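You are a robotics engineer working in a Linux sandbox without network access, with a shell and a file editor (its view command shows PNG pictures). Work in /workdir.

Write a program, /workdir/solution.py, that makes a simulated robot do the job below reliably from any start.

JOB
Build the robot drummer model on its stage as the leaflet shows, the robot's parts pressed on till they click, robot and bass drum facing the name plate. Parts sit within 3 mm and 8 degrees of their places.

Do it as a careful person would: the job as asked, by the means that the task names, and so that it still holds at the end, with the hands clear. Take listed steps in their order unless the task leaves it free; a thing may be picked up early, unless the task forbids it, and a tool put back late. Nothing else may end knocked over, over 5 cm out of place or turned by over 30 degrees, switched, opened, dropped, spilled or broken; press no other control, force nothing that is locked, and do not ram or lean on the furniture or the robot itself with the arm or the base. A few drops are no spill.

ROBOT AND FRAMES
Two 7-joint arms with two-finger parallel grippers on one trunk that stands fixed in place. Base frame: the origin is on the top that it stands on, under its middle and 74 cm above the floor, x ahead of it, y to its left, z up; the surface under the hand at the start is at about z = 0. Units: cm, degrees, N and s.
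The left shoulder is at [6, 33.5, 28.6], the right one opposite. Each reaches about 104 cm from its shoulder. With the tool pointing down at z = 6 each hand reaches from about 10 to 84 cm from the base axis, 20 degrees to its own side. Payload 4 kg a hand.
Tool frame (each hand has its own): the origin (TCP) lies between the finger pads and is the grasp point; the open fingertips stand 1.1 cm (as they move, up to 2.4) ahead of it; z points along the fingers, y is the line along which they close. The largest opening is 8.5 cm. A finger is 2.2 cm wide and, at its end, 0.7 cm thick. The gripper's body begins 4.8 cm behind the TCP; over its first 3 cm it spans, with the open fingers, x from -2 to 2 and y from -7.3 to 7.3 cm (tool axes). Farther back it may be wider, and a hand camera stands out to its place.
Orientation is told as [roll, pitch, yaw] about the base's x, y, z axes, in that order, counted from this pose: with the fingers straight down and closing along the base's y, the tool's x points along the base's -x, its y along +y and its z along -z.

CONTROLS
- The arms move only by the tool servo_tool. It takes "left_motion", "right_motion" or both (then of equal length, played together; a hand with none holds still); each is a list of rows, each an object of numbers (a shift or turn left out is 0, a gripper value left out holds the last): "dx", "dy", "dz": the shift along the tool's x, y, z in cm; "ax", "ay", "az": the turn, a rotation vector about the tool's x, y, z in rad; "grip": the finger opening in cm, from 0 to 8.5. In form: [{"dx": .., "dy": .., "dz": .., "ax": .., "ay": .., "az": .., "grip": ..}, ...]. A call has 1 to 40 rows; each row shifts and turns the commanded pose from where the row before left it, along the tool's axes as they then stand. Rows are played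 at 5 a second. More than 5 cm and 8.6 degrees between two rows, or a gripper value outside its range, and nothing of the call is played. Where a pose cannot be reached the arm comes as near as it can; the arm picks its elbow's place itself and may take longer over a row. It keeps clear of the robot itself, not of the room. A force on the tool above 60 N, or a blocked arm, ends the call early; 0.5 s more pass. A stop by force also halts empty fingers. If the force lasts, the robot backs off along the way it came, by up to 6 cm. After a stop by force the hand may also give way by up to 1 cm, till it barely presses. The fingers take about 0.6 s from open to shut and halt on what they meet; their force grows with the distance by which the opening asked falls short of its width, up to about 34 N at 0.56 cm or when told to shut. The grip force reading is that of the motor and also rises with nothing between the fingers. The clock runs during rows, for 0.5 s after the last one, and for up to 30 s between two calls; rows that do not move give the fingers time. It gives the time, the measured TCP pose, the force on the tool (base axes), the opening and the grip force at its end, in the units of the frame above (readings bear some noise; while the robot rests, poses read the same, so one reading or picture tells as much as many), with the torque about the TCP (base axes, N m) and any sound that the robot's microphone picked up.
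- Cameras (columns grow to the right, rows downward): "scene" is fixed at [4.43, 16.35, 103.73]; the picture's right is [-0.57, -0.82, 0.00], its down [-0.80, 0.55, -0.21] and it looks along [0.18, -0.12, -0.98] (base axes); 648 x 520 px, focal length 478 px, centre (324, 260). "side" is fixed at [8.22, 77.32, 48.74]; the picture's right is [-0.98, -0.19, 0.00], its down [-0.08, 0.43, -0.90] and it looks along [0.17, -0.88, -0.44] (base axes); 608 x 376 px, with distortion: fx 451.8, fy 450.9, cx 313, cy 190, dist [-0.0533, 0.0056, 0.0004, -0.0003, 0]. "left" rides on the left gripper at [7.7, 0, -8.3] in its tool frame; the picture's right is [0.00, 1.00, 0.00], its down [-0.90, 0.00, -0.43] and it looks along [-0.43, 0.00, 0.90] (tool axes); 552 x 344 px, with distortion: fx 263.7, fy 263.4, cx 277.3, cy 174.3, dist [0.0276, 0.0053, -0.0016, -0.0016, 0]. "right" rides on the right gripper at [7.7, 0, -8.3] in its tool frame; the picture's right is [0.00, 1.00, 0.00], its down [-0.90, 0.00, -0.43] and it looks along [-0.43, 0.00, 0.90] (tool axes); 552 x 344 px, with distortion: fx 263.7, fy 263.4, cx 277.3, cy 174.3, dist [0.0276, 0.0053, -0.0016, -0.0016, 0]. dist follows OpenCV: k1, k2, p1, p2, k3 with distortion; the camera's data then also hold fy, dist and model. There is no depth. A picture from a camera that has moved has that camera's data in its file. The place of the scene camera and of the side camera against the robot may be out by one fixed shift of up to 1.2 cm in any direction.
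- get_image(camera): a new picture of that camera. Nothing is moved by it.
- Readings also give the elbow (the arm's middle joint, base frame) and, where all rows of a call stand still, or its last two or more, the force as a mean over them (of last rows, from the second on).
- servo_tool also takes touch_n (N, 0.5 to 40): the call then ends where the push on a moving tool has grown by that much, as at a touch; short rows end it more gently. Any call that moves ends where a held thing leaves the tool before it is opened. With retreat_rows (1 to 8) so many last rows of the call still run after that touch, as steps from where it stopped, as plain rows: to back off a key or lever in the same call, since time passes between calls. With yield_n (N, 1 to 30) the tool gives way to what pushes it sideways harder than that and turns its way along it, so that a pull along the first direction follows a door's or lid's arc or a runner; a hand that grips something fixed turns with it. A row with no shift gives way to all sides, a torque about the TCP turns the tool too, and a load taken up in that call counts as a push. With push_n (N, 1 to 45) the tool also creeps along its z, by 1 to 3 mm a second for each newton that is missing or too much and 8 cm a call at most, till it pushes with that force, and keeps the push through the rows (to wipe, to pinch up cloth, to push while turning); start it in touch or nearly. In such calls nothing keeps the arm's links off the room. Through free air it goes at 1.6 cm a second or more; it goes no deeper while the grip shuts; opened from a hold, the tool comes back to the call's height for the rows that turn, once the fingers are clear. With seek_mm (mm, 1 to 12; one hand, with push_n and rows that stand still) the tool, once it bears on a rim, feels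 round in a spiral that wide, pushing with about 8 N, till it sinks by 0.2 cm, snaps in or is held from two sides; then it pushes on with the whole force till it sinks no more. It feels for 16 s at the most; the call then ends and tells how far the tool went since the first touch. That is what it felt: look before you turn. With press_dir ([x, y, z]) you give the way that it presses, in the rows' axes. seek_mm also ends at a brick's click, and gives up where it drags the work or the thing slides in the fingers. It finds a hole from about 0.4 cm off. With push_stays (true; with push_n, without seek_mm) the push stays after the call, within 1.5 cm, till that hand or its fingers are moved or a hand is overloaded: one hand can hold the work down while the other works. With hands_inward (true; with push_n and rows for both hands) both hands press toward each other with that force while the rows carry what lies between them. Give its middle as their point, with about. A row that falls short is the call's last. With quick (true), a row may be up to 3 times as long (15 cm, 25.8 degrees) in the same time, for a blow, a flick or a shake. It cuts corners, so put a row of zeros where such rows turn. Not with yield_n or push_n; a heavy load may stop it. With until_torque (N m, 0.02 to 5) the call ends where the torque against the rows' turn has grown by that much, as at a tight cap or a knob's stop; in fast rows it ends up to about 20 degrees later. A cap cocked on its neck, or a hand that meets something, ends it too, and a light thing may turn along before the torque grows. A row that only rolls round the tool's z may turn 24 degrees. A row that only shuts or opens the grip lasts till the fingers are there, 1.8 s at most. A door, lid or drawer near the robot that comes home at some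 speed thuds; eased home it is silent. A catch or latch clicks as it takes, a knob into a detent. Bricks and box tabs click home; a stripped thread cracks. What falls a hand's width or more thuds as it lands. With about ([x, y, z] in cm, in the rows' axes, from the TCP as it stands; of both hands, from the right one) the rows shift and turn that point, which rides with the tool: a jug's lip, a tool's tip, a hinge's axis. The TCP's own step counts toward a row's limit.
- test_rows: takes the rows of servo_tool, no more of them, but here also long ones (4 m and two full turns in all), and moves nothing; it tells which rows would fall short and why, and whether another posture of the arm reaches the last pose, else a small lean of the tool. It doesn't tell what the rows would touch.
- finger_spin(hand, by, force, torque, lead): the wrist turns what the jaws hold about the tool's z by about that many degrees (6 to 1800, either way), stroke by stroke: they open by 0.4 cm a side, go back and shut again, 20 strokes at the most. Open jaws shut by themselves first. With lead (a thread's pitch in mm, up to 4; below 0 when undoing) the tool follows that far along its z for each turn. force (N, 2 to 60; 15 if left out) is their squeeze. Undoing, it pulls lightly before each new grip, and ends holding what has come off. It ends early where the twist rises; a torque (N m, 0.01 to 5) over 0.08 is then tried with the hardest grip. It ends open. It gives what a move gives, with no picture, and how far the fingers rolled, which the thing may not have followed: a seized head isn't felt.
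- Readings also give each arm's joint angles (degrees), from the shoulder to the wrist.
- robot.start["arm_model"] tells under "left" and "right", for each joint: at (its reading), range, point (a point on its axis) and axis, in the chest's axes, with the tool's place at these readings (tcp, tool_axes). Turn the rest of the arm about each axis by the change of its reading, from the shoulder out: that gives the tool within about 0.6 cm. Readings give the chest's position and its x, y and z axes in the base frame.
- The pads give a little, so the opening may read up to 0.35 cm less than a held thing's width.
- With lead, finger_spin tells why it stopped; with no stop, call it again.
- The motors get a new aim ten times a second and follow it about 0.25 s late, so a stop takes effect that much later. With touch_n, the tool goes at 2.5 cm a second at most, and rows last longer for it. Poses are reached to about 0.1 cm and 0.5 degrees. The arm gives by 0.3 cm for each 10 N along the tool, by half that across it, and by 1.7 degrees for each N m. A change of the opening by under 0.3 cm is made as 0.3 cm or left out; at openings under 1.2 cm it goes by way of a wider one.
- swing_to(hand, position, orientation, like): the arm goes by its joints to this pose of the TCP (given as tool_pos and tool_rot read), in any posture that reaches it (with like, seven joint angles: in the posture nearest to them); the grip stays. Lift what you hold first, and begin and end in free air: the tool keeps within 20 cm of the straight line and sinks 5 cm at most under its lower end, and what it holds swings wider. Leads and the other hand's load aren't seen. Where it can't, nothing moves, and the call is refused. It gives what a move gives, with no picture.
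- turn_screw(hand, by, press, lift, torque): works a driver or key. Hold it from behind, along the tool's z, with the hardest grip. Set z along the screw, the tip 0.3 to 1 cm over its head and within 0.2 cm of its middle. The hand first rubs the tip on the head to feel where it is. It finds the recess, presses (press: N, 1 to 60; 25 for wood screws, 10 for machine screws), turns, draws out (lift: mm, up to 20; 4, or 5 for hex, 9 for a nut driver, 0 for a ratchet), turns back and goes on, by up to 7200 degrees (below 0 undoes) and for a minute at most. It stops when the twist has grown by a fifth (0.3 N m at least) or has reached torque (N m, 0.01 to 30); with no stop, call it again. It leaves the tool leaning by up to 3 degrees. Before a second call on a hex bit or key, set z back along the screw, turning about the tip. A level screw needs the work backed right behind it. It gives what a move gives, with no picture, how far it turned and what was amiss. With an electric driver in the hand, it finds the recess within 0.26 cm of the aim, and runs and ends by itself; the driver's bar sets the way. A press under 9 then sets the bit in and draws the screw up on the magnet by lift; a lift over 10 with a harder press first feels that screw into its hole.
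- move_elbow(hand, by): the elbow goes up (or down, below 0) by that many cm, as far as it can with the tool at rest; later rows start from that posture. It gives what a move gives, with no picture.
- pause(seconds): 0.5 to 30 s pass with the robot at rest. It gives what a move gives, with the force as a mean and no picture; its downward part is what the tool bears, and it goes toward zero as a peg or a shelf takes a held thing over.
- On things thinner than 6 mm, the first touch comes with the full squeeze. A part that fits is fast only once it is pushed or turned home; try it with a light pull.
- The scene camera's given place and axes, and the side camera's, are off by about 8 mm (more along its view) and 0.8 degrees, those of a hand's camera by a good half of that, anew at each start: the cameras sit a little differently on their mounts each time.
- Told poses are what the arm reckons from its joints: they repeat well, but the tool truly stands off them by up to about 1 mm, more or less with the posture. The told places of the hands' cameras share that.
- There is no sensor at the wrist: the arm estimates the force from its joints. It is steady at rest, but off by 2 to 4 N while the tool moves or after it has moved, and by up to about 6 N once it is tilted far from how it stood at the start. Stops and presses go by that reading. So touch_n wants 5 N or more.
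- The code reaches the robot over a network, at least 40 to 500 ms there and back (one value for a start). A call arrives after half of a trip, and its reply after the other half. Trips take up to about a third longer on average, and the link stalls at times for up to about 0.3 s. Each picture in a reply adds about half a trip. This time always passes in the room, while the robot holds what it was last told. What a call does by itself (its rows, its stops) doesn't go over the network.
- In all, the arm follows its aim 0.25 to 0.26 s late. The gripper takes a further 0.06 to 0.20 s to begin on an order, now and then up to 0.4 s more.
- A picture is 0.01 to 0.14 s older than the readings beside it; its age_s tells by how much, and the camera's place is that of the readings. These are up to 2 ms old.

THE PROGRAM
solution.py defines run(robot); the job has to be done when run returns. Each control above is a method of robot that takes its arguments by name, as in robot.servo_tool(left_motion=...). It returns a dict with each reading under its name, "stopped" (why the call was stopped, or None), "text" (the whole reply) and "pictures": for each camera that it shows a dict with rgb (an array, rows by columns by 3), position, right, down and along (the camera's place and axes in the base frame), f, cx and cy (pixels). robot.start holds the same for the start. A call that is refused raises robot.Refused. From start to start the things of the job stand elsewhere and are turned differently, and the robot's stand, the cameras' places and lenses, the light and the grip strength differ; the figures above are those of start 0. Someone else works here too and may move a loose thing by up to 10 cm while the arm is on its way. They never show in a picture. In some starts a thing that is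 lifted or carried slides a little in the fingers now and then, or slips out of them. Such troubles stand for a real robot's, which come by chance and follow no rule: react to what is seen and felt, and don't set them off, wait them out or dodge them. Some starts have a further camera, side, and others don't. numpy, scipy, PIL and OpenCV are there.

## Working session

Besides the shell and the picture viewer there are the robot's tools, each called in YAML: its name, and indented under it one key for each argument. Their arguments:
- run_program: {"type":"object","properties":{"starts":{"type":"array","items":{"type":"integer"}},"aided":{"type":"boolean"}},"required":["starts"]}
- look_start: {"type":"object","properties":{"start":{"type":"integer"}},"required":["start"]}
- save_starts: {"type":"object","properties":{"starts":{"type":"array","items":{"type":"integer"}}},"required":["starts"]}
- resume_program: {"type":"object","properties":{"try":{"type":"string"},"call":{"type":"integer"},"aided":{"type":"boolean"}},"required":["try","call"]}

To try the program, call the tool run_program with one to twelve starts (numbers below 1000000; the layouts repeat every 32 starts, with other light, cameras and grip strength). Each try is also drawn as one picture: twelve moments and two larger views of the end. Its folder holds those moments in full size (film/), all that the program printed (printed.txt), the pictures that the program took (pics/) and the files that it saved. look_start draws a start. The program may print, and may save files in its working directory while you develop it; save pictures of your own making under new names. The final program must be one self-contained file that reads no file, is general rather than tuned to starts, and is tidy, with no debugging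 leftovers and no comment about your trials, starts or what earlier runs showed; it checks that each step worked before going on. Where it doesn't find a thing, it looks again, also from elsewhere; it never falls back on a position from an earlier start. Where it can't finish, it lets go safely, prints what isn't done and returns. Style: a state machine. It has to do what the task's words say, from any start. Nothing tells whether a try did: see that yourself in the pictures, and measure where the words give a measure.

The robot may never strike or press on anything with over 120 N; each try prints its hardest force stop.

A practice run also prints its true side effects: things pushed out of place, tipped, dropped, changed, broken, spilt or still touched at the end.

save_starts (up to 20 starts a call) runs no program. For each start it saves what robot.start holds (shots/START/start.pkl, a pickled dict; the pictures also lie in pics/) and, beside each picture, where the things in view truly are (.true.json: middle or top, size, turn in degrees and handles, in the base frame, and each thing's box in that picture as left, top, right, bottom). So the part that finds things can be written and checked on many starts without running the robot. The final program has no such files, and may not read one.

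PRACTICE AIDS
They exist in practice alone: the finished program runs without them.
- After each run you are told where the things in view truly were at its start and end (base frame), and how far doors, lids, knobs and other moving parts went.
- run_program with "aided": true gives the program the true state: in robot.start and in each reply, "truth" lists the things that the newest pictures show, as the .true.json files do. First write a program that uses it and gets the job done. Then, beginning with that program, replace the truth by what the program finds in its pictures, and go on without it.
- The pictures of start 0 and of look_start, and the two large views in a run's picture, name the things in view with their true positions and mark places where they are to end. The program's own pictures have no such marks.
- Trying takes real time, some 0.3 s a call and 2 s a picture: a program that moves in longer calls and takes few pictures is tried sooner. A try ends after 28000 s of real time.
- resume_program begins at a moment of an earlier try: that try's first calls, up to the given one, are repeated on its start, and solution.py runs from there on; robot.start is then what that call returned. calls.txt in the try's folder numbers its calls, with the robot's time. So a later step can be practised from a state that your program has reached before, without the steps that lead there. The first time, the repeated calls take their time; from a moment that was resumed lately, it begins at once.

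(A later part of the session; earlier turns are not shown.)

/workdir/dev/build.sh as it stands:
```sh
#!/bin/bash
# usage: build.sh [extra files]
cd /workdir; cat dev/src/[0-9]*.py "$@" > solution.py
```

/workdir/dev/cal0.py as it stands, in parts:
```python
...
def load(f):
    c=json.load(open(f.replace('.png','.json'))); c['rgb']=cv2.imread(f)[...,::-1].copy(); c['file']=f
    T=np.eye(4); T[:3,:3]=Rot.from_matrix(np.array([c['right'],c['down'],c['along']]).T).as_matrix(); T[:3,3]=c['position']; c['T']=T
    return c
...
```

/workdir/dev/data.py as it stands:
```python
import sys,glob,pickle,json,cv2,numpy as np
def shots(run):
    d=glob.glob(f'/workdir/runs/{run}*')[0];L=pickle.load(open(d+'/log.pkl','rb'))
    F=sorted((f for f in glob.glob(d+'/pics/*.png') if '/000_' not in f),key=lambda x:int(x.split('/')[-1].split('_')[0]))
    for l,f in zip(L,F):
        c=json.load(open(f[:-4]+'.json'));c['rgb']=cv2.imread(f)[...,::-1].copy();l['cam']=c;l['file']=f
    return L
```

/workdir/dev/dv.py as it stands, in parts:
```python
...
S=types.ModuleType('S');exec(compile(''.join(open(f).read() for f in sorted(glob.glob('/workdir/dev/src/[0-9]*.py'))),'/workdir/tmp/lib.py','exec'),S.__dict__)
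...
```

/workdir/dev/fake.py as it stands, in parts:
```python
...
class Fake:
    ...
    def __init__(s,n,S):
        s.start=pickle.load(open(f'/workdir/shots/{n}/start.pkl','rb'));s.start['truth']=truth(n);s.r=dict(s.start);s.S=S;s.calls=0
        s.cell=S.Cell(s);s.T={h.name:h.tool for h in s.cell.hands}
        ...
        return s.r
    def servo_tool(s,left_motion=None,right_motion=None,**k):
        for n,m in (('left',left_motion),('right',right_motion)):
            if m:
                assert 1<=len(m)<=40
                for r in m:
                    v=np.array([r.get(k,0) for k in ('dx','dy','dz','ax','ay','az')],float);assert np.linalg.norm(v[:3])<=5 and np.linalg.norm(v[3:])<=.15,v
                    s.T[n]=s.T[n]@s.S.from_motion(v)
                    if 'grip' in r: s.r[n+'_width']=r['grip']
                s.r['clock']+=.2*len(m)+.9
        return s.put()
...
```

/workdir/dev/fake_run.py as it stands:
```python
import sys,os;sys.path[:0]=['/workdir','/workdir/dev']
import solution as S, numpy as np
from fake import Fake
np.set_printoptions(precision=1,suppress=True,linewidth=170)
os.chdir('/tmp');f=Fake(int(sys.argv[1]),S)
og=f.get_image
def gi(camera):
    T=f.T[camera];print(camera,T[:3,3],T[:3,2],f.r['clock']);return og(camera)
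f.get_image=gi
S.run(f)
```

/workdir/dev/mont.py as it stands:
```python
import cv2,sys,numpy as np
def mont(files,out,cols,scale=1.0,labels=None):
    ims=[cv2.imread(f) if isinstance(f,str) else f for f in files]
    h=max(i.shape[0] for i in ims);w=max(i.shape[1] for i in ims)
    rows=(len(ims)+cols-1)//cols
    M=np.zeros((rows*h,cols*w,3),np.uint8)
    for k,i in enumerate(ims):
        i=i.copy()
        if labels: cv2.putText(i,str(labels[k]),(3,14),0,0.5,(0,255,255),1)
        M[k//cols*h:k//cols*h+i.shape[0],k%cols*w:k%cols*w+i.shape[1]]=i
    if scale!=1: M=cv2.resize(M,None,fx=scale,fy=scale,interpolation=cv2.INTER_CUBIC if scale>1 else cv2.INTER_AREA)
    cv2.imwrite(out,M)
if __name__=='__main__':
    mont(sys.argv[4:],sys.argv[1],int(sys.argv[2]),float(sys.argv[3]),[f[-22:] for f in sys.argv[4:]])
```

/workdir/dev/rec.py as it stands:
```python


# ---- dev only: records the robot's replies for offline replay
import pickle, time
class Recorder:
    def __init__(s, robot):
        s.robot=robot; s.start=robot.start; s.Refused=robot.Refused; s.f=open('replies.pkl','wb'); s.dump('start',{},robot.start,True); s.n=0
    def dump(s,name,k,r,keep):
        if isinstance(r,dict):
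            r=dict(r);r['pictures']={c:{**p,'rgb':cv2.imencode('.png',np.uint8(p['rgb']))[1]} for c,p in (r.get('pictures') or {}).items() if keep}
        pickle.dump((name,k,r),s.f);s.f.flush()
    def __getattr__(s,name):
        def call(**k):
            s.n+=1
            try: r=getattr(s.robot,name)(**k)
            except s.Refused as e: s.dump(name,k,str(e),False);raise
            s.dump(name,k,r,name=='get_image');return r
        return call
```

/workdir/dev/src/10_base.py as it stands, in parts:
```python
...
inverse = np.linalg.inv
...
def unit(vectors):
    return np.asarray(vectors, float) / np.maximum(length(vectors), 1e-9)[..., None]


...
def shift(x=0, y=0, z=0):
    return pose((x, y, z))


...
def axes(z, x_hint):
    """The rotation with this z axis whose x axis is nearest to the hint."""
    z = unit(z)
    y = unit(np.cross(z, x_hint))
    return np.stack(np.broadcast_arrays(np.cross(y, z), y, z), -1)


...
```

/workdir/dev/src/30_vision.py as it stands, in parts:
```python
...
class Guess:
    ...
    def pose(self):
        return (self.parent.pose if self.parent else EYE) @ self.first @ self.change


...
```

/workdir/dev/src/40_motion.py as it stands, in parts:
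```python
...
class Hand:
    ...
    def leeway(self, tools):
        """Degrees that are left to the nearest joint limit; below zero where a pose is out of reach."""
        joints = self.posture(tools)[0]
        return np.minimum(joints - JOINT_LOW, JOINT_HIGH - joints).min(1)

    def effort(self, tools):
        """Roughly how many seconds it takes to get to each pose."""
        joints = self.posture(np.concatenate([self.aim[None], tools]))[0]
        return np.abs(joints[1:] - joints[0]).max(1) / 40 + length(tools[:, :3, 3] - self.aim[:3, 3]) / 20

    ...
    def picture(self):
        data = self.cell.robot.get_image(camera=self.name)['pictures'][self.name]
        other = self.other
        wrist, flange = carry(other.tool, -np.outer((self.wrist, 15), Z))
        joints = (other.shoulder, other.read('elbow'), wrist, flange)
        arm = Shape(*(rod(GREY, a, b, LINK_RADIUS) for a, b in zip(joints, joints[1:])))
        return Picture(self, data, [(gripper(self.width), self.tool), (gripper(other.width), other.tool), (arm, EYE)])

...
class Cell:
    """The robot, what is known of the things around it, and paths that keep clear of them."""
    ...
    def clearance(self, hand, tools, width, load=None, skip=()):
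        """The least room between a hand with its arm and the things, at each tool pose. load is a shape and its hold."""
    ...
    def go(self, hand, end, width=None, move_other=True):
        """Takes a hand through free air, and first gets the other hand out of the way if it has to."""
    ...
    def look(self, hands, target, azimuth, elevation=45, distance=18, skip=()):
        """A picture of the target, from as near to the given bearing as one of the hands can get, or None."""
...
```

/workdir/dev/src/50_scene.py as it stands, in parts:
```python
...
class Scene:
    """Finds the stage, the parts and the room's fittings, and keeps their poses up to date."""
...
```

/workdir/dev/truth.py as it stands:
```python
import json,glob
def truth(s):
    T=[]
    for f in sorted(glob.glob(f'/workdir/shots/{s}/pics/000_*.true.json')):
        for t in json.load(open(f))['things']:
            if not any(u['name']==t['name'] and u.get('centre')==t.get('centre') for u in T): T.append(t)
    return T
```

run_program:
  starts: [0,1,3,4,6,7,11,15,21,23,25,27]

```text
start 0: the program ran to its end; ended at 83 s after 41 calls; force stops 0; side effects: none; picture: runs/015_start0/film.png
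truly, at the start (base frame, cm): model stage middle [37.3, -2.5, 2.2], turned -90.0 degrees; model bass drum middle [42.8, 17.5, 5.3], turned -90.0 degrees; small model tom middle [12.6, 13.4, 1.4], turned -132.0 degrees; large model tom middle [20.7, 31.2, 2.7], turned 92.0 degrees; model floor tom middle [43.3, 30.0, 3.5], turned -90.0 degrees; model snare drum middle [22.8, 4.4, 3.4], turned 53.0 degrees; model cymbal stand middle [33.8, 13.3, 6.3], turned -145.0 degrees; large model cymbal middle [14.0, 21.6, 0.8], turned -173.0 degrees; model cymbal stand middle [45.3, -19.5, 6.3], turned -90.0 degrees; small model cymbal middle [14.8, -8.3, 0.8], turned -178.0 degrees; seated robot legs middle [43.3, -35.5, 3.7], turned -90.0 degrees; robot torso middle [43.8, -27.0, 3.6], turned -90.0 degrees; robot arm middle [14.2, -23.6, 0.6], turned 169.0 degrees; robot arm middle [24.1, -32.3, 1.5], turned -119.0 degrees; robot head middle [27.4, -43.3, 1.6], turned -170.0 degrees; drummer leaflet middle [63.4, -4.2, 13.3], turned -91.0 degrees
truly, at the end (base frame, cm): model stage middle [37.3, -2.5, 2.2], turned -90.0 degrees; model bass drum middle [42.8, 17.5, 5.3], turned -90.0 degrees; small model tom middle [12.6, 13.4, 1.4], turned -132.0 degrees; large model tom middle [20.7, 31.2, 2.7], turned 92.0 degrees; model floor tom middle [43.3, 30.0, 3.5], turned -90.0 degrees; model snare drum middle [22.8, 4.4, 3.4], turned 53.0 degrees; model cymbal stand middle [33.8, 13.3, 6.3], turned -145.0 degrees; large model cymbal middle [14.0, 21.6, 0.8], turned -173.0 degrees; model cymbal stand middle [45.3, -19.5, 6.3], turned -90.0 degrees; small model cymbal middle [14.8, -8.3, 0.8], turned -178.0 degrees; seated robot legs middle [43.3, -35.5, 3.7], turned -90.0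 degrees; robot torso middle [43.8, -27.0, 3.6], turned -90.0 degrees; robot arm middle [14.2, -23.6, 0.6], turned 169.0 degrees; robot arm middle [24.1, -32.3, 1.5], turned -119.0 degrees; robot head middle [27.4, -43.3, 1.6], turned -170.0 degrees; green project board middle [34.3, -2.5, 0.5], turned -90.0 degrees
18 82.5 91.40236234664917 1.222648111

start 1: the program ran to its end; ended at 75 s after 41 calls; force stops 0; side effects: none; picture: runs/015_start1/film.png
truly, at the start (base frame, cm): model stage middle [37.3, -2.5, 2.2], turned -90.0 degrees; model bass drum middle [42.8, 17.5, 5.3], turned -90.0 degrees; small model tom middle [21.0, 13.8, 2.3], turned 153.0 degrees; large model tom middle [19.2, 30.4, 2.7], turned -17.0 degrees; model floor tom middle [43.3, 30.0, 3.5], turned -90.0 degrees; model snare drum middle [23.4, 20.6, 3.4], turned -70.0 degrees; model cymbal stand middle [33.3, 14.5, 6.3], turned -90.0 degrees; large model cymbal middle [10.5, 10.7, 0.8], turned -155.0 degrees; model cymbal stand middle [45.3, -19.5, 6.3], turned -90.0 degrees; small model cymbal middle [21.7, -4.0, 1.7], turned 19.0 degrees; seated robot legs middle [43.3, -35.5, 3.7], turned -90.0 degrees; robot torso middle [51.5, -31.3, 1.8], turned 95.0 degrees; robot arm middle [16.5, -21.9, 0.6], turned -103.0 degrees; robot arm middle [20.1, -30.5, 1.5], turned -108.0 degrees; robot head middle [31.8, -43.4, 1.6], turned -76.0 degrees; drummer leaflet middle [62.1, -4.4, 13.3], turned -87.0 degrees
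truly, at the end (base frame, cm): model stage middle [37.3, -2.5, 2.2], turned -90.0 degrees; model bass drum middle [42.8, 17.5, 5.3], turned -90.0 degrees; small model tom middle [21.0, 13.8, 2.3], turned 153.0 degrees; large model tom middle [19.2, 30.4, 2.7], turned -17.0 degrees; model floor tom middle [43.3, 30.0, 3.5], turned -90.0 degrees; model snare drum middle [23.4, 20.6, 3.4], turned -70.0 degrees; model cymbal stand middle [33.3, 14.5, 6.3], turned -90.0 degrees; large model cymbal middle [10.5, 10.7, 0.8], turned -155.0 degrees; model cymbal stand middle [45.3, -19.5, 6.3], turned -90.0 degrees; small model cymbal middle [21.7, -4.0, 1.7], turned 19.0 degrees; seated robot legs middle [43.3, -35.5, 3.7], turned -90.0 degrees; robot torso middle [51.5, -31.3, 1.8], turned 95.0 degrees; robot arm middle [16.5, -21.9, 0.6], turned -103.0 degrees; robot arm middle [20.1, -30.5, 1.5], turned -108.0 degrees; robot head middle [31.8, -43.4, 1.6], turned -76.0 degrees; green project board middle [34.3, -2.5, 0.5], turned -90.0 degrees
18 75.2 87.8402624130249 1.169701448

start 3: the program ran to its end; ended at 76 s after 41 calls; force stops 0; side effects: none; picture: runs/015_start3/film.png
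truly, at the start (base frame, cm): model stage middle [39.1, 2.9, 2.2], turned 96.0 degrees; model bass drum middle [42.8, 22.5, 5.3], turned -90.0 degrees; small model tom middle [21.9, 23.7, 2.3], turned -81.0 degrees; large model tom middle [21.4, 35.7, 2.7], turned 9.0 degrees; model floor tom middle [43.3, 35.0, 3.5], turned -90.0 degrees; model snare drum middle [33.3, 28.5, 3.4], turned -90.0 degrees; model cymbal stand middle [33.3, 19.5, 6.3], turned -90.0 degrees; large model cymbal middle [9.9, 21.2, 0.8], turned 16.0 degrees; model cymbal stand middle [45.3, -14.5, 6.3], turned -90.0 degrees; small model cymbal middle [19.1, 0.2, 1.7], turned -156.0 degrees; seated robot legs middle [43.4, -30.5, 3.7], turned -90.0 degrees; robot torso middle [43.8, -22.0, 3.6], turned -90.0 degrees; robot arm middle [30.2, -39.2, 1.5], turned -73.0 degrees; robot arm middle [28.2, -24.0, 2.4], turned -90.0 degrees; robot head middle [21.5, -18.9, 2.2], turned -169.0 degrees; drummer leaflet middle [62.3, 0.4, 13.3], turned -91.0 degrees
truly, at the end (base frame, cm): model stage middle [39.1, 2.9, 2.2], turned 96.0 degrees; model bass drum middle [42.8, 22.5, 5.3], turned -90.0 degrees; small model tom middle [21.9, 23.7, 2.3], turned -81.0 degrees; large model tom middle [21.4, 35.7, 2.7], turned 9.0 degrees; model floor tom middle [43.3, 35.0, 3.5], turned -90.0 degrees; model snare drum middle [33.3, 28.5, 3.4], turned -90.0 degrees; model cymbal stand middle [33.3, 19.5, 6.3], turned -90.0 degrees; large model cymbal middle [9.9, 21.2, 0.8], turned 16.0 degrees; model cymbal stand middle [45.3, -14.5, 6.3], turned -90.0 degrees; small model cymbal middle [19.1, 0.2, 1.7], turned -156.0 degrees; seated robot legs middle [43.4, -30.5, 3.7], turned -90.0 degrees; robot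 torso middle [43.8, -22.0, 3.6], turned -90.0 degrees; robot arm middle [30.2, -39.2, 1.5], turned -73.0 degrees; robot arm middle [28.2, -24.0, 2.4], turned -90.0 degrees; robot head middle [21.5, -18.9, 2.2], turned -169.0 degrees; green project board middle [34.3, 2.5, 0.5], turned -90.0 degrees
18 75.5 87.45274782180786 1.22434761

start 4: the program ran to its end; ended at 91 s after 42 calls; force stops 0; side effects: none; picture: runs/015_start4/film.png
truly, at the start (base frame, cm): model stage middle [37.3, 2.5, 2.2], turned -90.0 degrees; model bass drum middle [42.8, 22.5, 5.3], turned -90.0 degrees; small model tom middle [13.5, 20.2, 1.5], turned -14.0 degrees; large model tom middle [21.6, 47.1, 2.0], turned 1.0 degrees; model floor tom middle [43.3, 35.0, 3.5], turned -90.0 degrees; model snare drum middle [33.3, 28.5, 3.4], turned -90.0 degrees; model cymbal stand middle [33.3, 19.5, 6.3], turned -90.0 degrees; large model cymbal middle [10.1, 21.1, 0.8], turned 156.0 degrees; model cymbal stand middle [35.1, -12.9, 6.3], turned -5.0 degrees; small model cymbal middle [12.3, 5.0, 0.8], turned -132.0 degrees; seated robot legs middle [43.3, -30.5, 3.7], turned -90.0 degrees; robot torso middle [43.8, -22.0, 3.6], turned -90.0 degrees; robot arm middle [34.7, -36.5, 1.5], turned 1.0 degrees; robot arm middle [28.2, -24.0, 2.4], turned -90.0 degrees; robot head middle [14.5, -24.1, 1.3], turned 62.0 degrees; drummer leaflet middle [61.0, 4.7, 13.3], turned -90.0 degrees
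truly, at the end (base frame, cm): model stage middle [37.3, 2.5, 2.2], turned -90.0 degrees; model bass drum middle [42.8, 22.5, 5.3], turned -90.0 degrees; small model tom middle [13.5, 20.2, 1.5], turned -14.0 degrees; large model tom middle [21.6, 47.1, 2.0], turned 1.0 degrees; model floor tom middle [43.3, 35.0, 3.5], turned -90.0 degrees; model snare drum middle [33.3, 28.5, 3.4], turned -90.0 degrees; model cymbal stand middle [33.3, 19.5, 6.3], turned -90.0 degrees; large model cymbal middle [10.1, 21.1, 0.8], turned 156.0 degrees; model cymbal stand middle [35.1, -12.9, 6.3], turned -5.0 degrees; small model cymbal middle [12.3, 5.0, 0.8], turned -132.0 degrees; seated robot legs middle [43.3, -30.5, 3.7], turned -90.0 degrees; robot torso middle [43.8, -22.0, 3.6], turned -90.0 degrees; robot arm middle [34.7, -36.5, 1.5], turned 1.0 degrees; robot arm middle [28.2, -24.0, 2.4], turned -90.0 degrees; robot head middle [14.5, -24.1, 1.3], turned 62.0 degrees; drummer leaflet middle [61.0, 4.7, 13.3], turned -90.0 degrees
18 90.6 101.51457333564758 1.142164768

start 6: the program ran to its end; ended at 87 s after 42 calls; force stops 0; side effects: none; picture: runs/015_start6/film.png
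truly, at the start (base frame, cm): model stage middle [39.5, -3.7, 2.2], turned 90.0 degrees; model bass drum middle [42.8, 17.5, 5.3], turned -90.0 degrees; small model tom middle [6.0, 19.7, 1.4], turned 12.0 degrees; large model tom middle [21.3, 33.2, 2.7], turned 34.0 degrees; model floor tom middle [43.3, 30.0, 3.5], turned -90.0 degrees; model snare drum middle [7.0, 7.4, 2.5], turned 176.0 degrees; model cymbal stand middle [49.2, 12.4, 6.3], turned -36.0 degrees; large model cymbal middle [20.6, 24.7, 1.7], turned 5.0 degrees; model cymbal stand middle [45.3, -19.5, 6.3], turned -90.0 degrees; small model cymbal middle [10.7, -9.6, 0.8], turned -30.0 degrees; seated robot legs middle [43.3, -35.5, 3.7], turned -90.0 degrees; robot torso middle [43.8, -27.0, 3.6], turned -90.0 degrees; robot arm middle [21.9, -22.5, 1.5], turned -50.0 degrees; robot arm middle [27.2, -43.4, 1.1], turned -92.0 degrees; robot head middle [11.5, -25.8, 1.3], turned 124.0 degrees; drummer leaflet middle [63.6, -3.2, 13.3], turned -90.0 degrees
truly, at the end (base frame, cm): model stage middle [39.5, -3.7, 2.2], turned 90.0 degrees; model bass drum middle [42.8, 17.5, 5.3], turned -90.0 degrees; small model tom middle [6.0, 19.7, 1.4], turned 12.0 degrees; large model tom middle [21.3, 33.2, 2.7], turned 34.0 degrees; model floor tom middle [43.3, 30.0, 3.5], turned -90.0 degrees; model snare drum middle [7.0, 7.4, 2.5], turned 176.0 degrees; model cymbal stand middle [49.2, 12.4, 6.3], turned -36.0 degrees; large model cymbal middle [20.6, 24.7, 1.7], turned 5.0 degrees; model cymbal stand middle [45.3, -19.5, 6.3], turned -90.0 degrees; small model cymbal middle [10.7, -9.6, 0.8], turned -30.0 degrees; seated robot legs middle [43.3, -35.5, 3.7], turned -90.0 degrees; robot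 torso middle [43.8, -27.0, 3.6], turned -90.0 degrees; robot arm middle [21.9, -22.5, 1.5], turned -50.0 degrees; robot arm middle [27.2, -43.4, 1.1], turned -92.0 degrees; robot head middle [11.5, -25.8, 1.3], turned 124.0 degrees; green project board middle [34.3, -2.5, 0.5], turned -90.0 degrees
18 87.0 96.15869474411011 1.21901543

start 7: the program ran to its end; ended at 89 s after 40 calls; force stops 0; side effects: none; picture: runs/015_start7/film.png
truly, at the start (base frame, cm): model stage middle [37.3, -2.5, 2.2], turned -90.0 degrees; model bass drum middle [42.8, 17.5, 5.3], turned -90.0 degrees; small model tom middle [23.3, 16.2, 2.3], turned -18.0 degrees; large model tom middle [19.7, 32.4, 2.7], turned -95.0 degrees; model floor tom middle [43.3, 30.0, 3.5], turned -90.0 degrees; model snare drum middle [16.5, 22.7, 1.9], turned 46.0 degrees; model cymbal stand middle [49.7, 2.9, 6.3], turned 5.0 degrees; large model cymbal middle [19.6, 5.2, 1.7], turned -48.0 degrees; model cymbal stand middle [45.3, -19.5, 6.3], turned -90.0 degrees; small model cymbal middle [23.9, -3.8, 1.7], turned -111.0 degrees; seated robot legs middle [43.3, -35.5, 3.7], turned -90.0 degrees; robot torso middle [51.4, -30.1, 1.8], turned 87.0 degrees; robot arm middle [28.2, -21.5, 2.4], turned -90.0 degrees; robot arm middle [16.2, -24.8, 1.0], turned -180.0 degrees; robot head middle [28.3, -36.5, 2.2], turned -90.0 degrees; drummer leaflet middle [63.2, -2.5, 13.3], turned -90.0 degrees
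truly, at the end (base frame, cm): model stage middle [37.3, -2.5, 2.2], turned -90.0 degrees; model bass drum middle [42.8, 17.5, 5.3], turned -90.0 degrees; small model tom middle [23.3, 16.2, 2.3], turned -18.0 degrees; large model tom middle [19.7, 32.4, 2.7], turned -95.0 degrees; model floor tom middle [43.3, 30.0, 3.5], turned -90.0 degrees; model snare drum middle [16.5, 22.7, 1.9], turned 46.0 degrees; model cymbal stand middle [49.7, 2.9, 6.3], turned 5.0 degrees; large model cymbal middle [19.6, 5.2, 1.7], turned -48.0 degrees; model cymbal stand middle [45.3, -19.5, 6.3], turned -90.0 degrees; small model cymbal middle [23.9, -3.8, 1.7], turned -111.0 degrees; seated robot legs middle [43.3, -35.5, 3.7], turned -90.0 degrees; robot torso middle [51.4, -30.1, 1.8], turned 87.0 degrees; robot arm middle [28.2, -21.5, 2.4], turned -90.0 degrees; robot arm middle [16.2, -24.8, 1.0], turned -180.0 degrees; robot head middle [28.3, -36.5, 2.2], turned -90.0 degrees; green project board middle [34.3, -2.5, 0.5], turned -90.0 degrees
18 88.3 95.24337220191956 1.21318483

start 11: the program crashed; ended at 4 s after 1 calls; force stops 0; side effects: pressed on project rack with the arm or base; picture: runs/015_start11/film.png
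truly, at the start (base frame, cm): model stage middle [32.3, -2.5, 2.2], turned -90.0 degrees; model bass drum middle [37.8, 17.5, 5.3], turned -90.0 degrees; small model tom middle [17.5, 23.8, 2.3], turned 144.0 degrees; large model tom middle [17.1, 34.3, 2.7], turned 58.0 degrees; model floor tom middle [38.3, 30.0, 3.5], turned -90.0 degrees; model snare drum middle [17.9, 4.8, 3.4], turned 159.0 degrees; model cymbal stand middle [28.3, 14.5, 6.3], turned -90.0 degrees; large model cymbal middle [0.2, 10.6, 0.8], turned -44.0 degrees; model cymbal stand middle [49.0, -16.5, 4.8], turned 30.0 degrees; small model cymbal middle [15.9, -6.3, 1.7], turned 20.0 degrees; seated robot legs middle [38.3, -35.5, 3.7], turned -90.0 degrees; robot torso middle [38.8, -27.0, 3.6], turned -90.0 degrees; robot arm middle [13.4, -25.2, 1.5], turned -118.0 degrees; robot arm middle [19.9, -42.0, 1.0], turned -91.0 degrees; robot head middle [23.3, -36.5, 2.2], turned -90.0 degrees; drummer leaflet middle [58.2, -2.5, 13.3], turned -90.0 degrees
truly, at the end (base frame, cm): model stage middle [32.3, -2.5, 2.2], turned -90.0 degrees; model bass drum middle [37.8, 17.5, 5.3], turned -90.0 degrees; small model tom middle [17.5, 23.8, 2.3], turned 144.0 degrees; large model tom middle [17.1, 34.3, 2.7], turned 58.0 degrees; model floor tom middle [38.3, 30.0, 3.5], turned -90.0 degrees; model snare drum middle [17.9, 4.8, 3.4], turned 159.0 degrees; model cymbal stand middle [28.3, 14.5, 6.3], turned -90.0 degrees; large model cymbal middle [0.2, 10.6, 0.8], turned -44.0 degrees; model cymbal stand middle [49.0, -16.5, 4.8], turned 30.0 degrees; small model cymbal middle [15.9, -6.3, 1.7], turned 20.0 degrees; seated robot legs middle [38.3, -35.5, 3.7], turned -90.0 degrees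; robot torso middle [38.8, -27.0, 3.6], turned -90.0 degrees; robot arm middle [13.4, -25.2, 1.5], turned -118.0 degrees; robot arm middle [19.9, -42.0, 1.0], turned -91.0 degrees; robot head middle [23.3, -36.5, 2.2], turned -90.0 degrees; green project board middle [29.3, -2.5, 0.5], turned -90.0 degrees
Traceback (most recent call last):
  File "solution.py", line 1084, in run
    P=sc.tour()
  File "solution.py", line 1060, in tour
    pictures.append(self.cell.look([hand], target, hand.side * azimuth, elevation, distance, [self.unseen]))
                    ~~~~~~~~~~~~~~^^^^^^^^^^^^^^^^^^^^^^^^^^^^^^^^^^^^^^^^^^^^^^^^^^^^^^^^^^^^^^^^^^^^^^^^^
  File "solution.py", line 1023, in look
    self.go(hand, tool, OPEN)
    ~~~~~~~^^^^^^^^^^^^^^^^^^
  File "solution.py", line 1003, in go
    hand.travel(path, width)
    ~~~~~~~~~~~^^^^^^^^^^^^^
  File "solution.py", line 869, in travel
    raise Setback(f'the {self.name} arm was stopped: {stopped}')
<run_path>.Setback: the right arm was stopped: stopped in row 5 (right hand): the arm was blocked (upper arm on something outside); the commanded pose is now the measured one

start 15: the program ran to its end; ended at 76 s after 41 calls; force stops 0; side effects: none; picture: runs/015_start15/film.png
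truly, at the start (base frame, cm): model stage middle [37.3, -2.5, 2.2], turned -90.0 degrees; model bass drum middle [42.8, 17.5, 5.3], turned -90.0 degrees; small model tom middle [14.6, 14.3, 1.5], turned 92.0 degrees; large model tom middle [20.8, 35.4, 2.7], turned -141.0 degrees; model floor tom middle [43.3, 30.0, 3.5], turned -90.0 degrees; model snare drum middle [2.6, 16.2, 2.5], turned 29.0 degrees; model cymbal stand middle [33.3, 14.5, 6.3], turned -90.0 degrees; large model cymbal middle [18.3, 5.4, 1.6], turned 11.0 degrees; model cymbal stand middle [40.0, -18.2, 6.3], turned 147.0 degrees; small model cymbal middle [11.3, -7.7, 0.8], turned 171.0 degrees; seated robot legs middle [43.3, -35.5, 3.7], turned -90.0 degrees; robot torso middle [43.8, -27.0, 3.6], turned -90.0 degrees; robot arm middle [28.2, -21.5, 2.4], turned -90.0 degrees; robot arm middle [16.7, -28.2, 0.6], turned 81.0 degrees; robot head middle [29.2, -43.4, 1.3], turned 30.0 degrees; drummer leaflet middle [62.6, -5.3, 13.3], turned -93.0 degrees
truly, at the end (base frame, cm): model stage middle [37.3, -2.5, 2.2], turned -90.0 degrees; model bass drum middle [42.8, 17.5, 5.3], turned -90.0 degrees; small model tom middle [14.6, 14.3, 1.5], turned 92.0 degrees; large model tom middle [20.8, 35.4, 2.7], turned -141.0 degrees; model floor tom middle [43.3, 30.0, 3.5], turned -90.0 degrees; model snare drum middle [2.6, 16.2, 2.5], turned 29.0 degrees; model cymbal stand middle [33.3, 14.5, 6.3], turned -90.0 degrees; large model cymbal middle [18.3, 5.4, 1.6], turned 11.0 degrees; model cymbal stand middle [40.0, -18.2, 6.3], turned 147.0 degrees; small model cymbal middle [11.3, -7.7, 0.8], turned 171.0 degrees; seated robot legs middle [43.3, -35.5, 3.7], turned -90.0 degrees;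 robot torso middle [43.8, -27.0, 3.6], turned -90.0 degrees; robot arm middle [28.2, -21.5, 2.4], turned -90.0 degrees; robot arm middle [16.7, -28.2, 0.6], turned 81.0 degrees; robot head middle [29.2, -43.4, 1.3], turned 30.0 degrees; green project board middle [34.3, -2.5, 0.5], turned -90.0 degrees
18 76.2 86.2661383152008 1.23477179

start 21: the program ran to its end; ended at 84 s after 41 calls; force stops 0; side effects: none; picture: runs/015_start21/film.png
truly, at the start (base frame, cm): model stage middle [37.3, -7.5, 2.2], turned -90.0 degrees; model bass drum middle [42.8, 12.5, 5.3], turned -90.0 degrees; small model tom middle [24.5, -8.0, 2.3], turned -124.0 degrees; large model tom middle [19.1, 26.8, 2.7], turned 175.0 degrees; model floor tom middle [43.3, 25.0, 3.5], turned -90.0 degrees; model snare drum middle [7.9, 8.7, 2.5], turned -119.0 degrees; model cymbal stand middle [33.3, 9.5, 6.3], turned -90.0 degrees; large model cymbal middle [20.2, 2.3, 1.7], turned 155.0 degrees; model cymbal stand middle [52.5, -24.8, 5.4], turned 3.0 degrees; small model cymbal middle [17.1, -15.0, 1.3], turned -50.0 degrees; seated robot legs middle [43.4, -40.5, 3.7], turned -90.0 degrees; robot torso middle [43.8, -32.0, 3.6], turned -90.0 degrees; robot arm middle [15.4, -34.3, 0.6], turned 151.0 degrees; robot arm middle [20.4, -26.6, 1.5], turned -168.0 degrees; robot head middle [28.3, -41.5, 2.2], turned -90.0 degrees; drummer leaflet middle [63.5, -0.2, 13.3], turned -89.0 degrees
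truly, at the end (base frame, cm): model stage middle [37.3, -7.5, 2.2], turned -90.0 degrees; model bass drum middle [42.8, 12.5, 5.3], turned -90.0 degrees; small model tom middle [24.5, -8.0, 2.3], turned -124.0 degrees; large model tom middle [19.1, 26.8, 2.7], turned 175.0 degrees; model floor tom middle [43.3, 25.0, 3.5], turned -90.0 degrees; model snare drum middle [7.9, 8.7, 2.5], turned -119.0 degrees; model cymbal stand middle [33.3, 9.5, 6.3], turned -90.0 degrees; large model cymbal middle [20.2, 2.3, 1.7], turned 155.0 degrees; model cymbal stand middle [52.5, -24.8, 5.4], turned 3.0 degrees; small model cymbal middle [17.1, -15.0, 1.3], turned -50.0 degrees; seated robot legs middle [43.4, -40.5, 3.7], turned -90.0 degrees; robot torso middle [43.8, -32.0, 3.6], turned -90.0 degrees; robot arm middle [15.4, -34.3, 0.6], turned 151.0 degrees; robot arm middle [20.4, -26.6, 1.5], turned -168.0 degrees; robot head middle [28.3, -41.5, 2.2], turned -90.0 degrees; green project board middle [34.3, -7.5, 0.5], turned -90.0 degrees
18 83.3 90.56710124015808 1.224422488

start 23: the program ran to its end; ended at 93 s after 43 calls; force stops 0; side effects: none; picture: runs/015_start23/film.png
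truly, at the start (base frame, cm): model stage middle [37.3, -2.5, 2.2], turned -90.0 degrees; model bass drum middle [42.8, 17.5, 5.3], turned -90.0 degrees; small model tom middle [20.7, 3.2, 2.3], turned -111.0 degrees; large model tom middle [19.6, 30.6, 2.7], turned -74.0 degrees; model floor tom middle [43.3, 30.0, 3.5], turned -90.0 degrees; model snare drum middle [12.0, 5.6, 2.5], turned 37.0 degrees; model cymbal stand middle [35.5, 13.2, 6.3], turned -122.0 degrees; large model cymbal middle [19.0, 22.4, 1.7], turned 6.0 degrees; model cymbal stand middle [38.2, -18.2, 6.3], turned 24.0 degrees; small model cymbal middle [18.1, -6.8, 1.5], turned -108.0 degrees; seated robot legs middle [43.3, -35.5, 3.7], turned -90.0 degrees; robot torso middle [51.1, -28.9, 2.0], turned -80.0 degrees; robot arm middle [18.5, -29.6, 1.4], turned 180.0 degrees; robot arm middle [26.3, -44.0, 1.5], turned -74.0 degrees; robot head middle [19.3, -22.1, 2.2], turned 18.0 degrees; drummer leaflet middle [63.2, -2.5, 13.3], turned -90.0 degrees
truly, at the end (base frame, cm): model stage middle [37.3, -2.5, 2.2], turned -90.0 degrees; model bass drum middle [42.8, 17.5, 5.3], turned -90.0 degrees; small model tom middle [20.7, 3.2, 2.3], turned -111.0 degrees; large model tom middle [19.6, 30.6, 2.7], turned -74.0 degrees; model floor tom middle [43.3, 30.0, 3.5], turned -90.0 degrees; model snare drum middle [12.0, 5.6, 2.5], turned 37.0 degrees; model cymbal stand middle [35.5, 13.2, 6.3], turned -122.0 degrees; large model cymbal middle [19.0, 22.4, 1.7], turned 6.0 degrees; model cymbal stand middle [38.2, -18.2, 6.3], turned 24.0 degrees; small model cymbal middle [18.1, -6.8, 1.5], turned -108.0 degrees; seated robot legs middle [43.3, -35.5, 3.7], turned -90.0 degrees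; robot torso middle [51.1, -28.9, 2.0], turned -80.0 degrees; robot arm middle [18.5, -29.6, 1.4], turned 180.0 degrees; robot arm middle [26.3, -44.0, 1.5], turned -74.0 degrees; robot head middle [19.3, -22.1, 2.2], turned 18.0 degrees; green project board middle [34.3, -2.5, 0.5], turned -90.0 degrees
18 92.4 98.55962252616882 1.30146973

start 25: the program ran to its end; ended at 87 s after 41 calls; force stops 0; side effects: none; picture: runs/015_start25/film.png
truly, at the start (base frame, cm): model stage middle [37.3, 2.5, 2.2], turned -90.0 degrees; model bass drum middle [42.8, 22.5, 5.3], turned -90.0 degrees; small model tom middle [21.0, 15.0, 2.3], turned 56.0 degrees; large model tom middle [24.8, 35.5, 2.7], turned -90.0 degrees; model floor tom middle [43.3, 35.0, 3.5], turned -90.0 degrees; model snare drum middle [15.8, 25.4, 1.9], turned 79.0 degrees; model cymbal stand middle [33.3, 19.5, 6.3], turned -90.0 degrees; large model cymbal middle [10.1, 14.1, 0.8], turned -113.0 degrees; model cymbal stand middle [53.8, -1.3, 4.7], turned -168.0 degrees; small model cymbal middle [19.2, -7.9, 1.7], turned 120.0 degrees; seated robot legs middle [43.3, -30.5, 3.7], turned -90.0 degrees; robot torso middle [43.8, -22.0, 3.6], turned -90.0 degrees; robot arm middle [23.9, -20.6, 1.5], turned 94.0 degrees; robot arm middle [15.9, -20.8, 0.6], turned -52.0 degrees; robot head middle [28.3, -31.5, 2.2], turned -90.0 degrees; drummer leaflet middle [63.2, 2.5, 13.3], turned -90.0 degrees
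truly, at the end (base frame, cm): model stage middle [37.3, 2.5, 2.2], turned -90.0 degrees; model bass drum middle [42.8, 22.5, 5.3], turned -90.0 degrees; small model tom middle [21.0, 15.0, 2.3], turned 56.0 degrees; large model tom middle [24.8, 35.5, 2.7], turned -90.0 degrees; model floor tom middle [43.3, 35.0, 3.5], turned -90.0 degrees; model snare drum middle [15.8, 25.4, 1.9], turned 79.0 degrees; model cymbal stand middle [33.3, 19.5, 6.3], turned -90.0 degrees; large model cymbal middle [10.1, 14.1, 0.8], turned -113.0 degrees; model cymbal stand middle [53.8, -1.3, 4.7], turned -168.0 degrees; small model cymbal middle [19.2, -7.9, 1.7], turned 120.0 degrees; seated robot legs middle [43.3, -30.5, 3.7], turned -90.0 degrees; robot torso middle [43.8, -22.0, 3.6], turned -90.0 degrees; robot arm middle [23.9, -20.6, 1.5], turned 94.0 degrees; robot arm middle [15.9, -20.8, 0.6], turned -52.0 degrees; robot head middle [28.3, -31.5, 2.2], turned -90.0 degrees; green project board middle [34.3, 2.5, 0.5], turned -90.0 degrees
18 86.7 93.35499358177185 1.19232858

start 27: the program ran to its end; ended at 84 s after 41 calls; force stops 0; side effects: none; picture: runs/015_start27/film.png
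truly, at the start (base frame, cm): model stage middle [37.3, -2.5, 2.2], turned -90.0 degrees; model bass drum middle [42.8, 17.5, 5.3], turned -90.0 degrees; small model tom middle [12.1, 4.7, 1.4], turned 96.0 degrees; large model tom middle [14.8, 36.6, 1.8], turned -147.0 degrees; model floor tom middle [43.3, 30.0, 3.5], turned -90.0 degrees; model snare drum middle [33.3, 23.5, 3.4], turned -90.0 degrees; model cymbal stand middle [33.3, 14.5, 6.3], turned -90.0 degrees; large model cymbal middle [16.7, 12.8, 1.3], turned 45.0 degrees; model cymbal stand middle [54.4, -8.2, 5.0], turned 99.0 degrees; small model cymbal middle [21.6, -5.9, 1.7], turned -178.0 degrees; seated robot legs middle [43.3, -35.5, 3.7], turned -90.0 degrees; robot torso middle [43.8, -27.0, 3.6], turned -90.0 degrees; robot arm middle [28.2, -21.5, 2.4], turned -90.0 degrees; robot arm middle [23.9, -27.5, 1.5], turned -129.0 degrees; robot head middle [25.0, -43.3, 1.7], turned -50.0 degrees; green project board middle [34.3, -2.5, 0.5], turned -90.0 degrees
truly, at the end (base frame, cm): model stage middle [37.3, -2.5, 2.2], turned -90.0 degrees; model bass drum middle [42.8, 17.5, 5.3], turned -90.0 degrees; small model tom middle [12.1, 4.7, 1.4], turned 96.0 degrees; large model tom middle [14.8, 36.6, 1.8], turned -147.0 degrees; model floor tom middle [43.3, 30.0, 3.5], turned -90.0 degrees; model snare drum middle [33.3, 23.5, 3.4], turned -90.0 degrees; model cymbal stand middle [33.3, 14.5, 6.3], turned -90.0 degrees; large model cymbal middle [16.7, 12.8, 1.3], turned 45.0 degrees; model cymbal stand middle [54.4, -8.2, 5.0], turned 99.0 degrees; small model cymbal middle [21.6, -5.9, 1.7], turned -178.0 degrees; seated robot legs middle [43.3, -35.5, 3.7], turned -90.0 degrees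; robot torso middle [43.8, -27.0, 3.6], turned -90.0 degrees; robot arm middle [28.2, -21.5, 2.4], turned -90.0 degrees; robot arm middle [23.9, -27.5, 1.5], turned -129.0 degrees; robot head middle [25.0, -43.3, 1.7], turned -50.0 degrees; green project board middle [34.3, -2.5, 0.5], turned -90.0 degrees
18 83.6 89.38449215888977 1.215411709
```

```bash
cd /workdir && cat >> dev/dv.py <<'E'
def replies(run):
    d=glob.glob(f'/workdir/runs/{run}')[0];out=[]
    with open(d+'/replies.pkl','rb') as f:
        while True:
            try: out.append(pickle.load(f))
            except EOFError: break
    return out
def decode(r):
    if isinstance(r,dict):
        r=dict(r);r['pictures']={c:{**p,'rgb':cv2.imdecode(p['rgb'],1)} for c,p in r['pictures'].items()}
    return r
class Replay:
    class Refused(Exception): pass
    class End(BaseException): pass
    def __init__(s,run,stop=None,start=0):
        s.R=replies(run);s.start=decode(s.R[0][2]);s.i=start;s.stop=stop or len(s.R)
    def __getattr__(s,name):
        def call(**k):
            s.i+=1
            if s.i>=min(s.stop,len(s.R)): raise s.End()
            n,_,r=s.R[s.i]
            if n!=name: raise s.End(f'diverged at {s.i}: {n} vs {name}')
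            if isinstance(r,str): raise s.Refused(r)
            return decode(r)
        return call
def all_pictures(run,upto=None):
    """cell and the pictures of a run, without replaying the program"""
    rp=Replay(run);cell=S.Cell(rp);P=[]
    for i,(n,k,r) in enumerate(rp.R):
        if n=='get_image':
            rp.i=i-1;p=[h for h in cell.hands if h.name==k['camera']][0].picture();p.n=i;p.truth=r.get('truth');p.clock=cell.reading['clock'];P.append(p)
            if upto and len(P)>=upto: break
        elif isinstance(r,dict): cell.reading=r
    return cell,P
E
cat > /tmp/a.py <<'E'
from dv import *
R=replies('015_start11')
for n,k,r in R:
    print(n,{a:r[a] for a in r if a.startswith('right') and ('pos' in a or 'elbow' in a or 'joint' in a)})
print(len(R[1][1]['right_motion']))
import collections
for n in range(32):
    st=pickle.load(open(f'shots/{n}/start.pkl','rb'));T=truth(n)
    b=[t for t in T if 'board' in t['name']]
    near=[(t['name'][-12:],t['centre'][:2]) for t in T if t['centre'][0]<11.5]
    print(n,b[0]['centre'][:2] if b else '',st['left_elbow'],st['right_elbow'],near)
E
dev/py /tmp/a.py
```

```text
start {'right_tool_pos': [42.87, -16.77, 27.41], 'right_joint angles': [-24.9, 41.8, -87.7, 93.9, 41.9, 85.5, 113.9], 'right_elbow': [30.51, -45.7, 60.41]}
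servo_tool {'right_tool_pos': [37.05, -11.1, 24.33], 'right_joint angles': [-16.0, 37.4, -85.4, 104.0, 42.3, 75.9, 100.6], 'right_elbow': [29.79, -40.98, 62.39], "right joints allow a turn about the tool's z of": [310.0, -100.0]}
9
0  [18.78, 33.59, 68.7] [29.51, -34.2, 63.5] []
1  [19.11, 44.98, 66.69] [19.51, -35.71, 68.4] [('model cymbal', [10.5, 10.7])]
2  [23.31, 37.1, 66.69] [29.0, -44.29, 62.0] []
3  [29.72, 47.6, 60.13] [23.31, -30.0, 66.8] [('model cymbal', [9.9, 21.2])]
4  [22.21, 23.2, 66.21] [25.2, -26.02, 65.4] [('model cymbal', [10.1, 21.1])]
5  [17.88, 33.7, 68.9] [23.2, -43.5, 65.5] [('l snare drum', [8.4, 9.1]), ('model cymbal', [8.5, -3.4])]
6  [17.59, 34.49, 68.99] [26.3, -39.58, 64.9] [('ll model tom', [6.0, 19.7]), ('l snare drum', [7.0, 7.4]), ('model cymbal', [10.7, -9.6])]
7  [23.1, 37.1, 66.8] [11.1, -33.51, 70.4] []
8  [28.51, 37.79, 63.8] [8.31, -33.49, 70.59] []
9  [26.48, 33.1, 65.29] [16.79, -32.3, 69.19] [('ll model tom', [4.7, 11.9])]
10  [25.49, 39.69, 65.31] [26.61, -43.02, 63.89] []
11  [17.32, 0.2, 52.4] [30.51, -45.7, 60.41] [('model cymbal', [0.2, 10.6])]
12  [21.11, 37.7, 67.59] [25.99, -43.1, 64.19] [('l snare drum', [11.3, 23.5])]
13 [34.3, -2.5] [21.1, 37.2, 67.59] [11.4, -33.51, 70.3] [('model cymbal', [6.1, 20.4])]
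14  [23.0, 37.21, 66.89] [28.91, -36.81, 63.7] []
15  [20.99, 47.72, 65.09] [22.89, -30.59, 66.99] [('l snare drum', [2.6, 16.2]), ('model cymbal', [11.3, -7.7])]
16 [34.3, -2.5] [22.51, 37.11, 67.09] [20.1, -36.42, 68.08] [('l snare drum', [5.6, 9.1])]
17 [34.3, -2.5] [32.0, 46.2, 58.89] [20.52, -34.8, 68.01] []
18 [34.3, -2.5] [18.29, 33.71, 68.8] [18.79, -36.6, 68.49] []
19  [22.8, 37.5, 66.91] [25.99, -40.29, 64.91] [('model cymbal', [11.1, 15.0])]
20  [17.6, 25.79, 68.4] [20.41, -46.0, 65.9] [('model cymbal', [9.3, -19.1])]
21  [23.3, 29.8, 66.79] [4.6, -34.42, 70.59] [('l snare drum', [7.9, 8.7])]
22  [27.5, 45.5, 62.5] [27.72, -39.1, 64.12] []
23  [24.82, 42.3, 65.08] [28.6, -38.3, 63.69] []
24  [26.8, 27.4, 64.72] [23.2, -23.39, 65.8] [('ll model tom', [9.1, 23.4]), ('l snare drum', [8.0, 14.7])]
25  [26.88, 46.29, 62.6] [24.68, -29.1, 66.09] [('model cymbal', [10.1, 14.1])]
26 [34.3, 2.5] [21.19, 47.09, 65.18] [14.81, -30.31, 69.62] [('model cymbal', [4.3, 18.5])]
27 [34.3, -2.5] [23.49, 46.41, 64.39] [12.7, -32.2, 70.1] []
28  [24.2, 44.02, 64.88] [22.49, -32.99, 67.3] []
29  [26.19, 36.4, 65.39] [21.99, -32.79, 67.5] [('l snare drum', [10.9, 16.7])]
30  [15.59, 33.91, 69.49] [23.11, -30.8, 67.0] [('ll model tom', [11.1, 2.9]), ('model cymbal', [6.9, 14.3])]
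31  [16.41, 35.1, 69.3] [6.72, -33.3, 70.71] []
```

```bash
cd /workdir && ls runs/015_start11/film runs/015_start11/pics shots/11/pics && cat > /tmp/a.py <<'E'
from dv import *
F=sorted(glob.glob('runs/015_start11/film/*'))
a=cv2.imread(F[-1]);print(a.shape)
mont([cv2.imread('runs/015_start11/pics/000_scene.png'),a],'tmp/a.png',2)
E
dev/py /tmp/a.py
```

```text
runs/015_start11/film:
00_0s.png
01_0s.png
02_0s.png
03_0s.png
04_0s.png
05_0s.png
06_4s.png
07_4s.png
08_4s.png
09_4s.png
10_4s.png
11_4s.png

runs/015_start11/pics:
000_left.json
000_left.png
000_right.json
000_right.png
000_scene.json
000_scene.png
000_side.json
000_side.png

shots/11/pics:
000_left.json
000_left.png
000_left.true.json
000_right.json
000_right.png
000_right.true.json
000_scene.json
000_scene.png
000_scene.true.json
000_side.json
000_side.png
000_side.true.json
(400, 640, 3)
```

View /workdir/tmp/a.png

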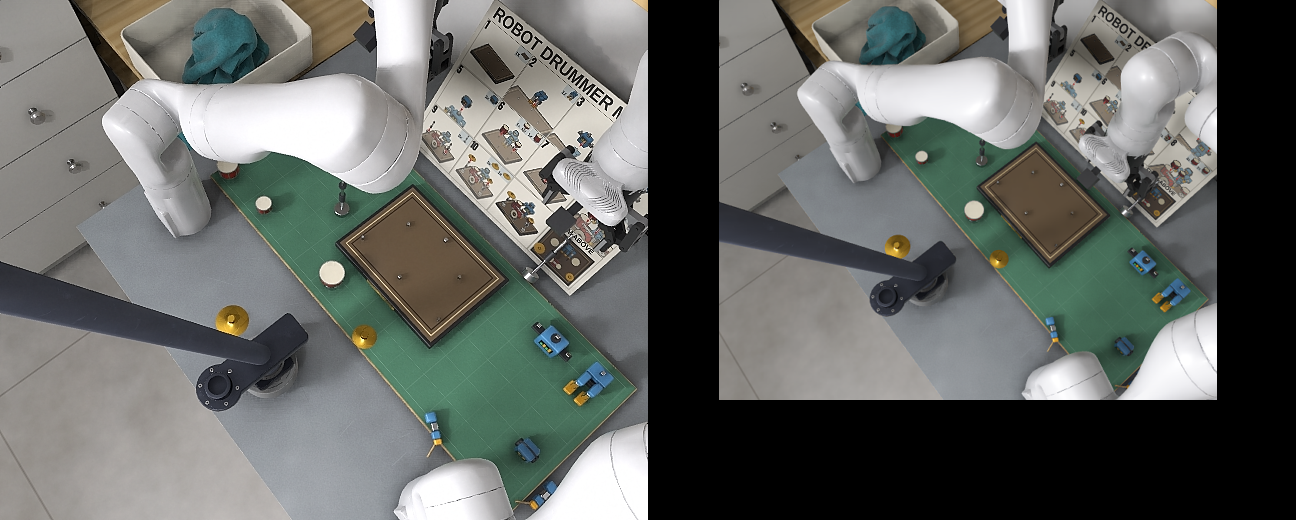

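```bash
cd /workdir && cat > /tmp/exp4.py <<'E'
def run(robot):
    robot=Recorder(robot);cell=Cell(robot);sc=Scene(cell);L,R=cell.hands
    sc.furniture.pose=shift(34.3,-2.5)
    for h in (R,L):
        cell.look([h],np.array([30,30*h.side,2]),180,60,28)
    for h in (R,L):
        got=0
        rng=np.random.default_rng(1)
        for tg in ((42,48*-h.side,62),(42,48*-h.side,45),(42,48*h.side,62)):
            eyes=rng.uniform((15,-25,25),(45,25,48),(3000,3));d=unit(np.array(tg)-eyes+rng.normal(size=(3000,3))*5)
            T=pose(eyes,axes(d,rng.normal(size=(3000,3))))@inverse(h.camera)
            T=T[h.leeway(T)>6];T=T[cell.clearance(h,T,8.5)>4];print(len(T))
            for t in T[np.argsort(h.effort(T))][:4] if len(T) else []:
                try: cell.go(h,t);h.picture();break
                except NoWay as e: print(e)
        cell.look([h],np.array([30,30*h.side,2]),180,60,28)
E
dev/build.sh dev/rec.py /tmp/exp4.py && dev/py dev/fake_run.py 14
```

```text
right [ 24.6 -25.5  18.1] [ 0.1 -0.4 -0.9] 3.1
left [24.7 25.5 18. ] [ 0.1  0.3 -0.9] 5.800000000000001
0
0
0
right [ 24.6 -25.5  18.1] [ 0.1 -0.4 -0.9] 7.300000000000001
0
0
0
left [24.7 25.5 18. ] [ 0.1  0.3 -0.9] 8.8
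```

run_program:
  starts: [14]

```text
start 14: the program ran to its end; ended at 11 s after 8 calls; force stops 0; side effects: none; picture: runs/016_start14/film.png
truly, at the start (base frame, cm): model stage middle [37.3, -2.5, 2.2], turned -90.0 degrees; model bass drum middle [42.8, 17.5, 5.3], turned -90.0 degrees; small model tom middle [13.8, 4.0, 1.4], turned -123.0 degrees; large model tom middle [24.5, 40.6, 2.0], turned 179.0 degrees; model floor tom middle [43.3, 30.0, 3.5], turned -90.0 degrees; model snare drum middle [33.3, 23.5, 3.4], turned -90.0 degrees; model cymbal stand middle [33.3, 14.5, 6.3], turned -90.0 degrees; large model cymbal middle [20.6, 21.5, 1.7], turned 56.0 degrees; model cymbal stand middle [45.3, -19.5, 6.3], turned -90.0 degrees; small model cymbal middle [13.1, -7.0, 0.8], turned 16.0 degrees; seated robot legs middle [43.4, -35.5, 3.7], turned -90.0 degrees; robot torso middle [43.8, -27.0, 3.6], turned -90.0 degrees; robot arm middle [28.2, -21.5, 2.4], turned -90.0 degrees; robot arm middle [28.2, -29.0, 2.4], turned -90.0 degrees; robot head middle [21.0, -29.3, 2.2], turned -10.0 degrees; drummer leaflet middle [63.3, -4.4, 13.3], turned -89.0 degrees
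truly, at the end (base frame, cm): model stage middle [37.3, -2.5, 2.2], turned -90.0 degrees; model bass drum middle [42.8, 17.5, 5.3], turned -90.0 degrees; small model tom middle [13.8, 4.0, 1.4], turned -123.0 degrees; large model tom middle [24.5, 40.6, 2.0], turned 179.0 degrees; model floor tom middle [43.3, 30.0, 3.5], turned -90.0 degrees; model snare drum middle [33.3, 23.5, 3.4], turned -90.0 degrees; model cymbal stand middle [33.3, 14.5, 6.3], turned -90.0 degrees; large model cymbal middle [20.6, 21.5, 1.7], turned 56.0 degrees; model cymbal stand middle [45.3, -19.5, 6.3], turned -90.0 degrees; small model cymbal middle [13.1, -7.0, 0.8], turned 16.0 degrees; seated robot legs middle [43.4, -35.5, 3.7], turned -90.0 degrees; robot torso middle [43.8, -27.0, 3.6], turned -90.0 degrees; robot arm middle [28.2, -21.5, 2.4], turned -90.0 degrees; robot arm middle [28.2, -29.0, 2.4], turned -90.0 degrees; robot head middle [21.0, -29.3, 2.2], turned -10.0 degrees; green project board middle [34.3, -2.5, 0.5], turned -90.0 degrees
0
0
0
0
0
0
```

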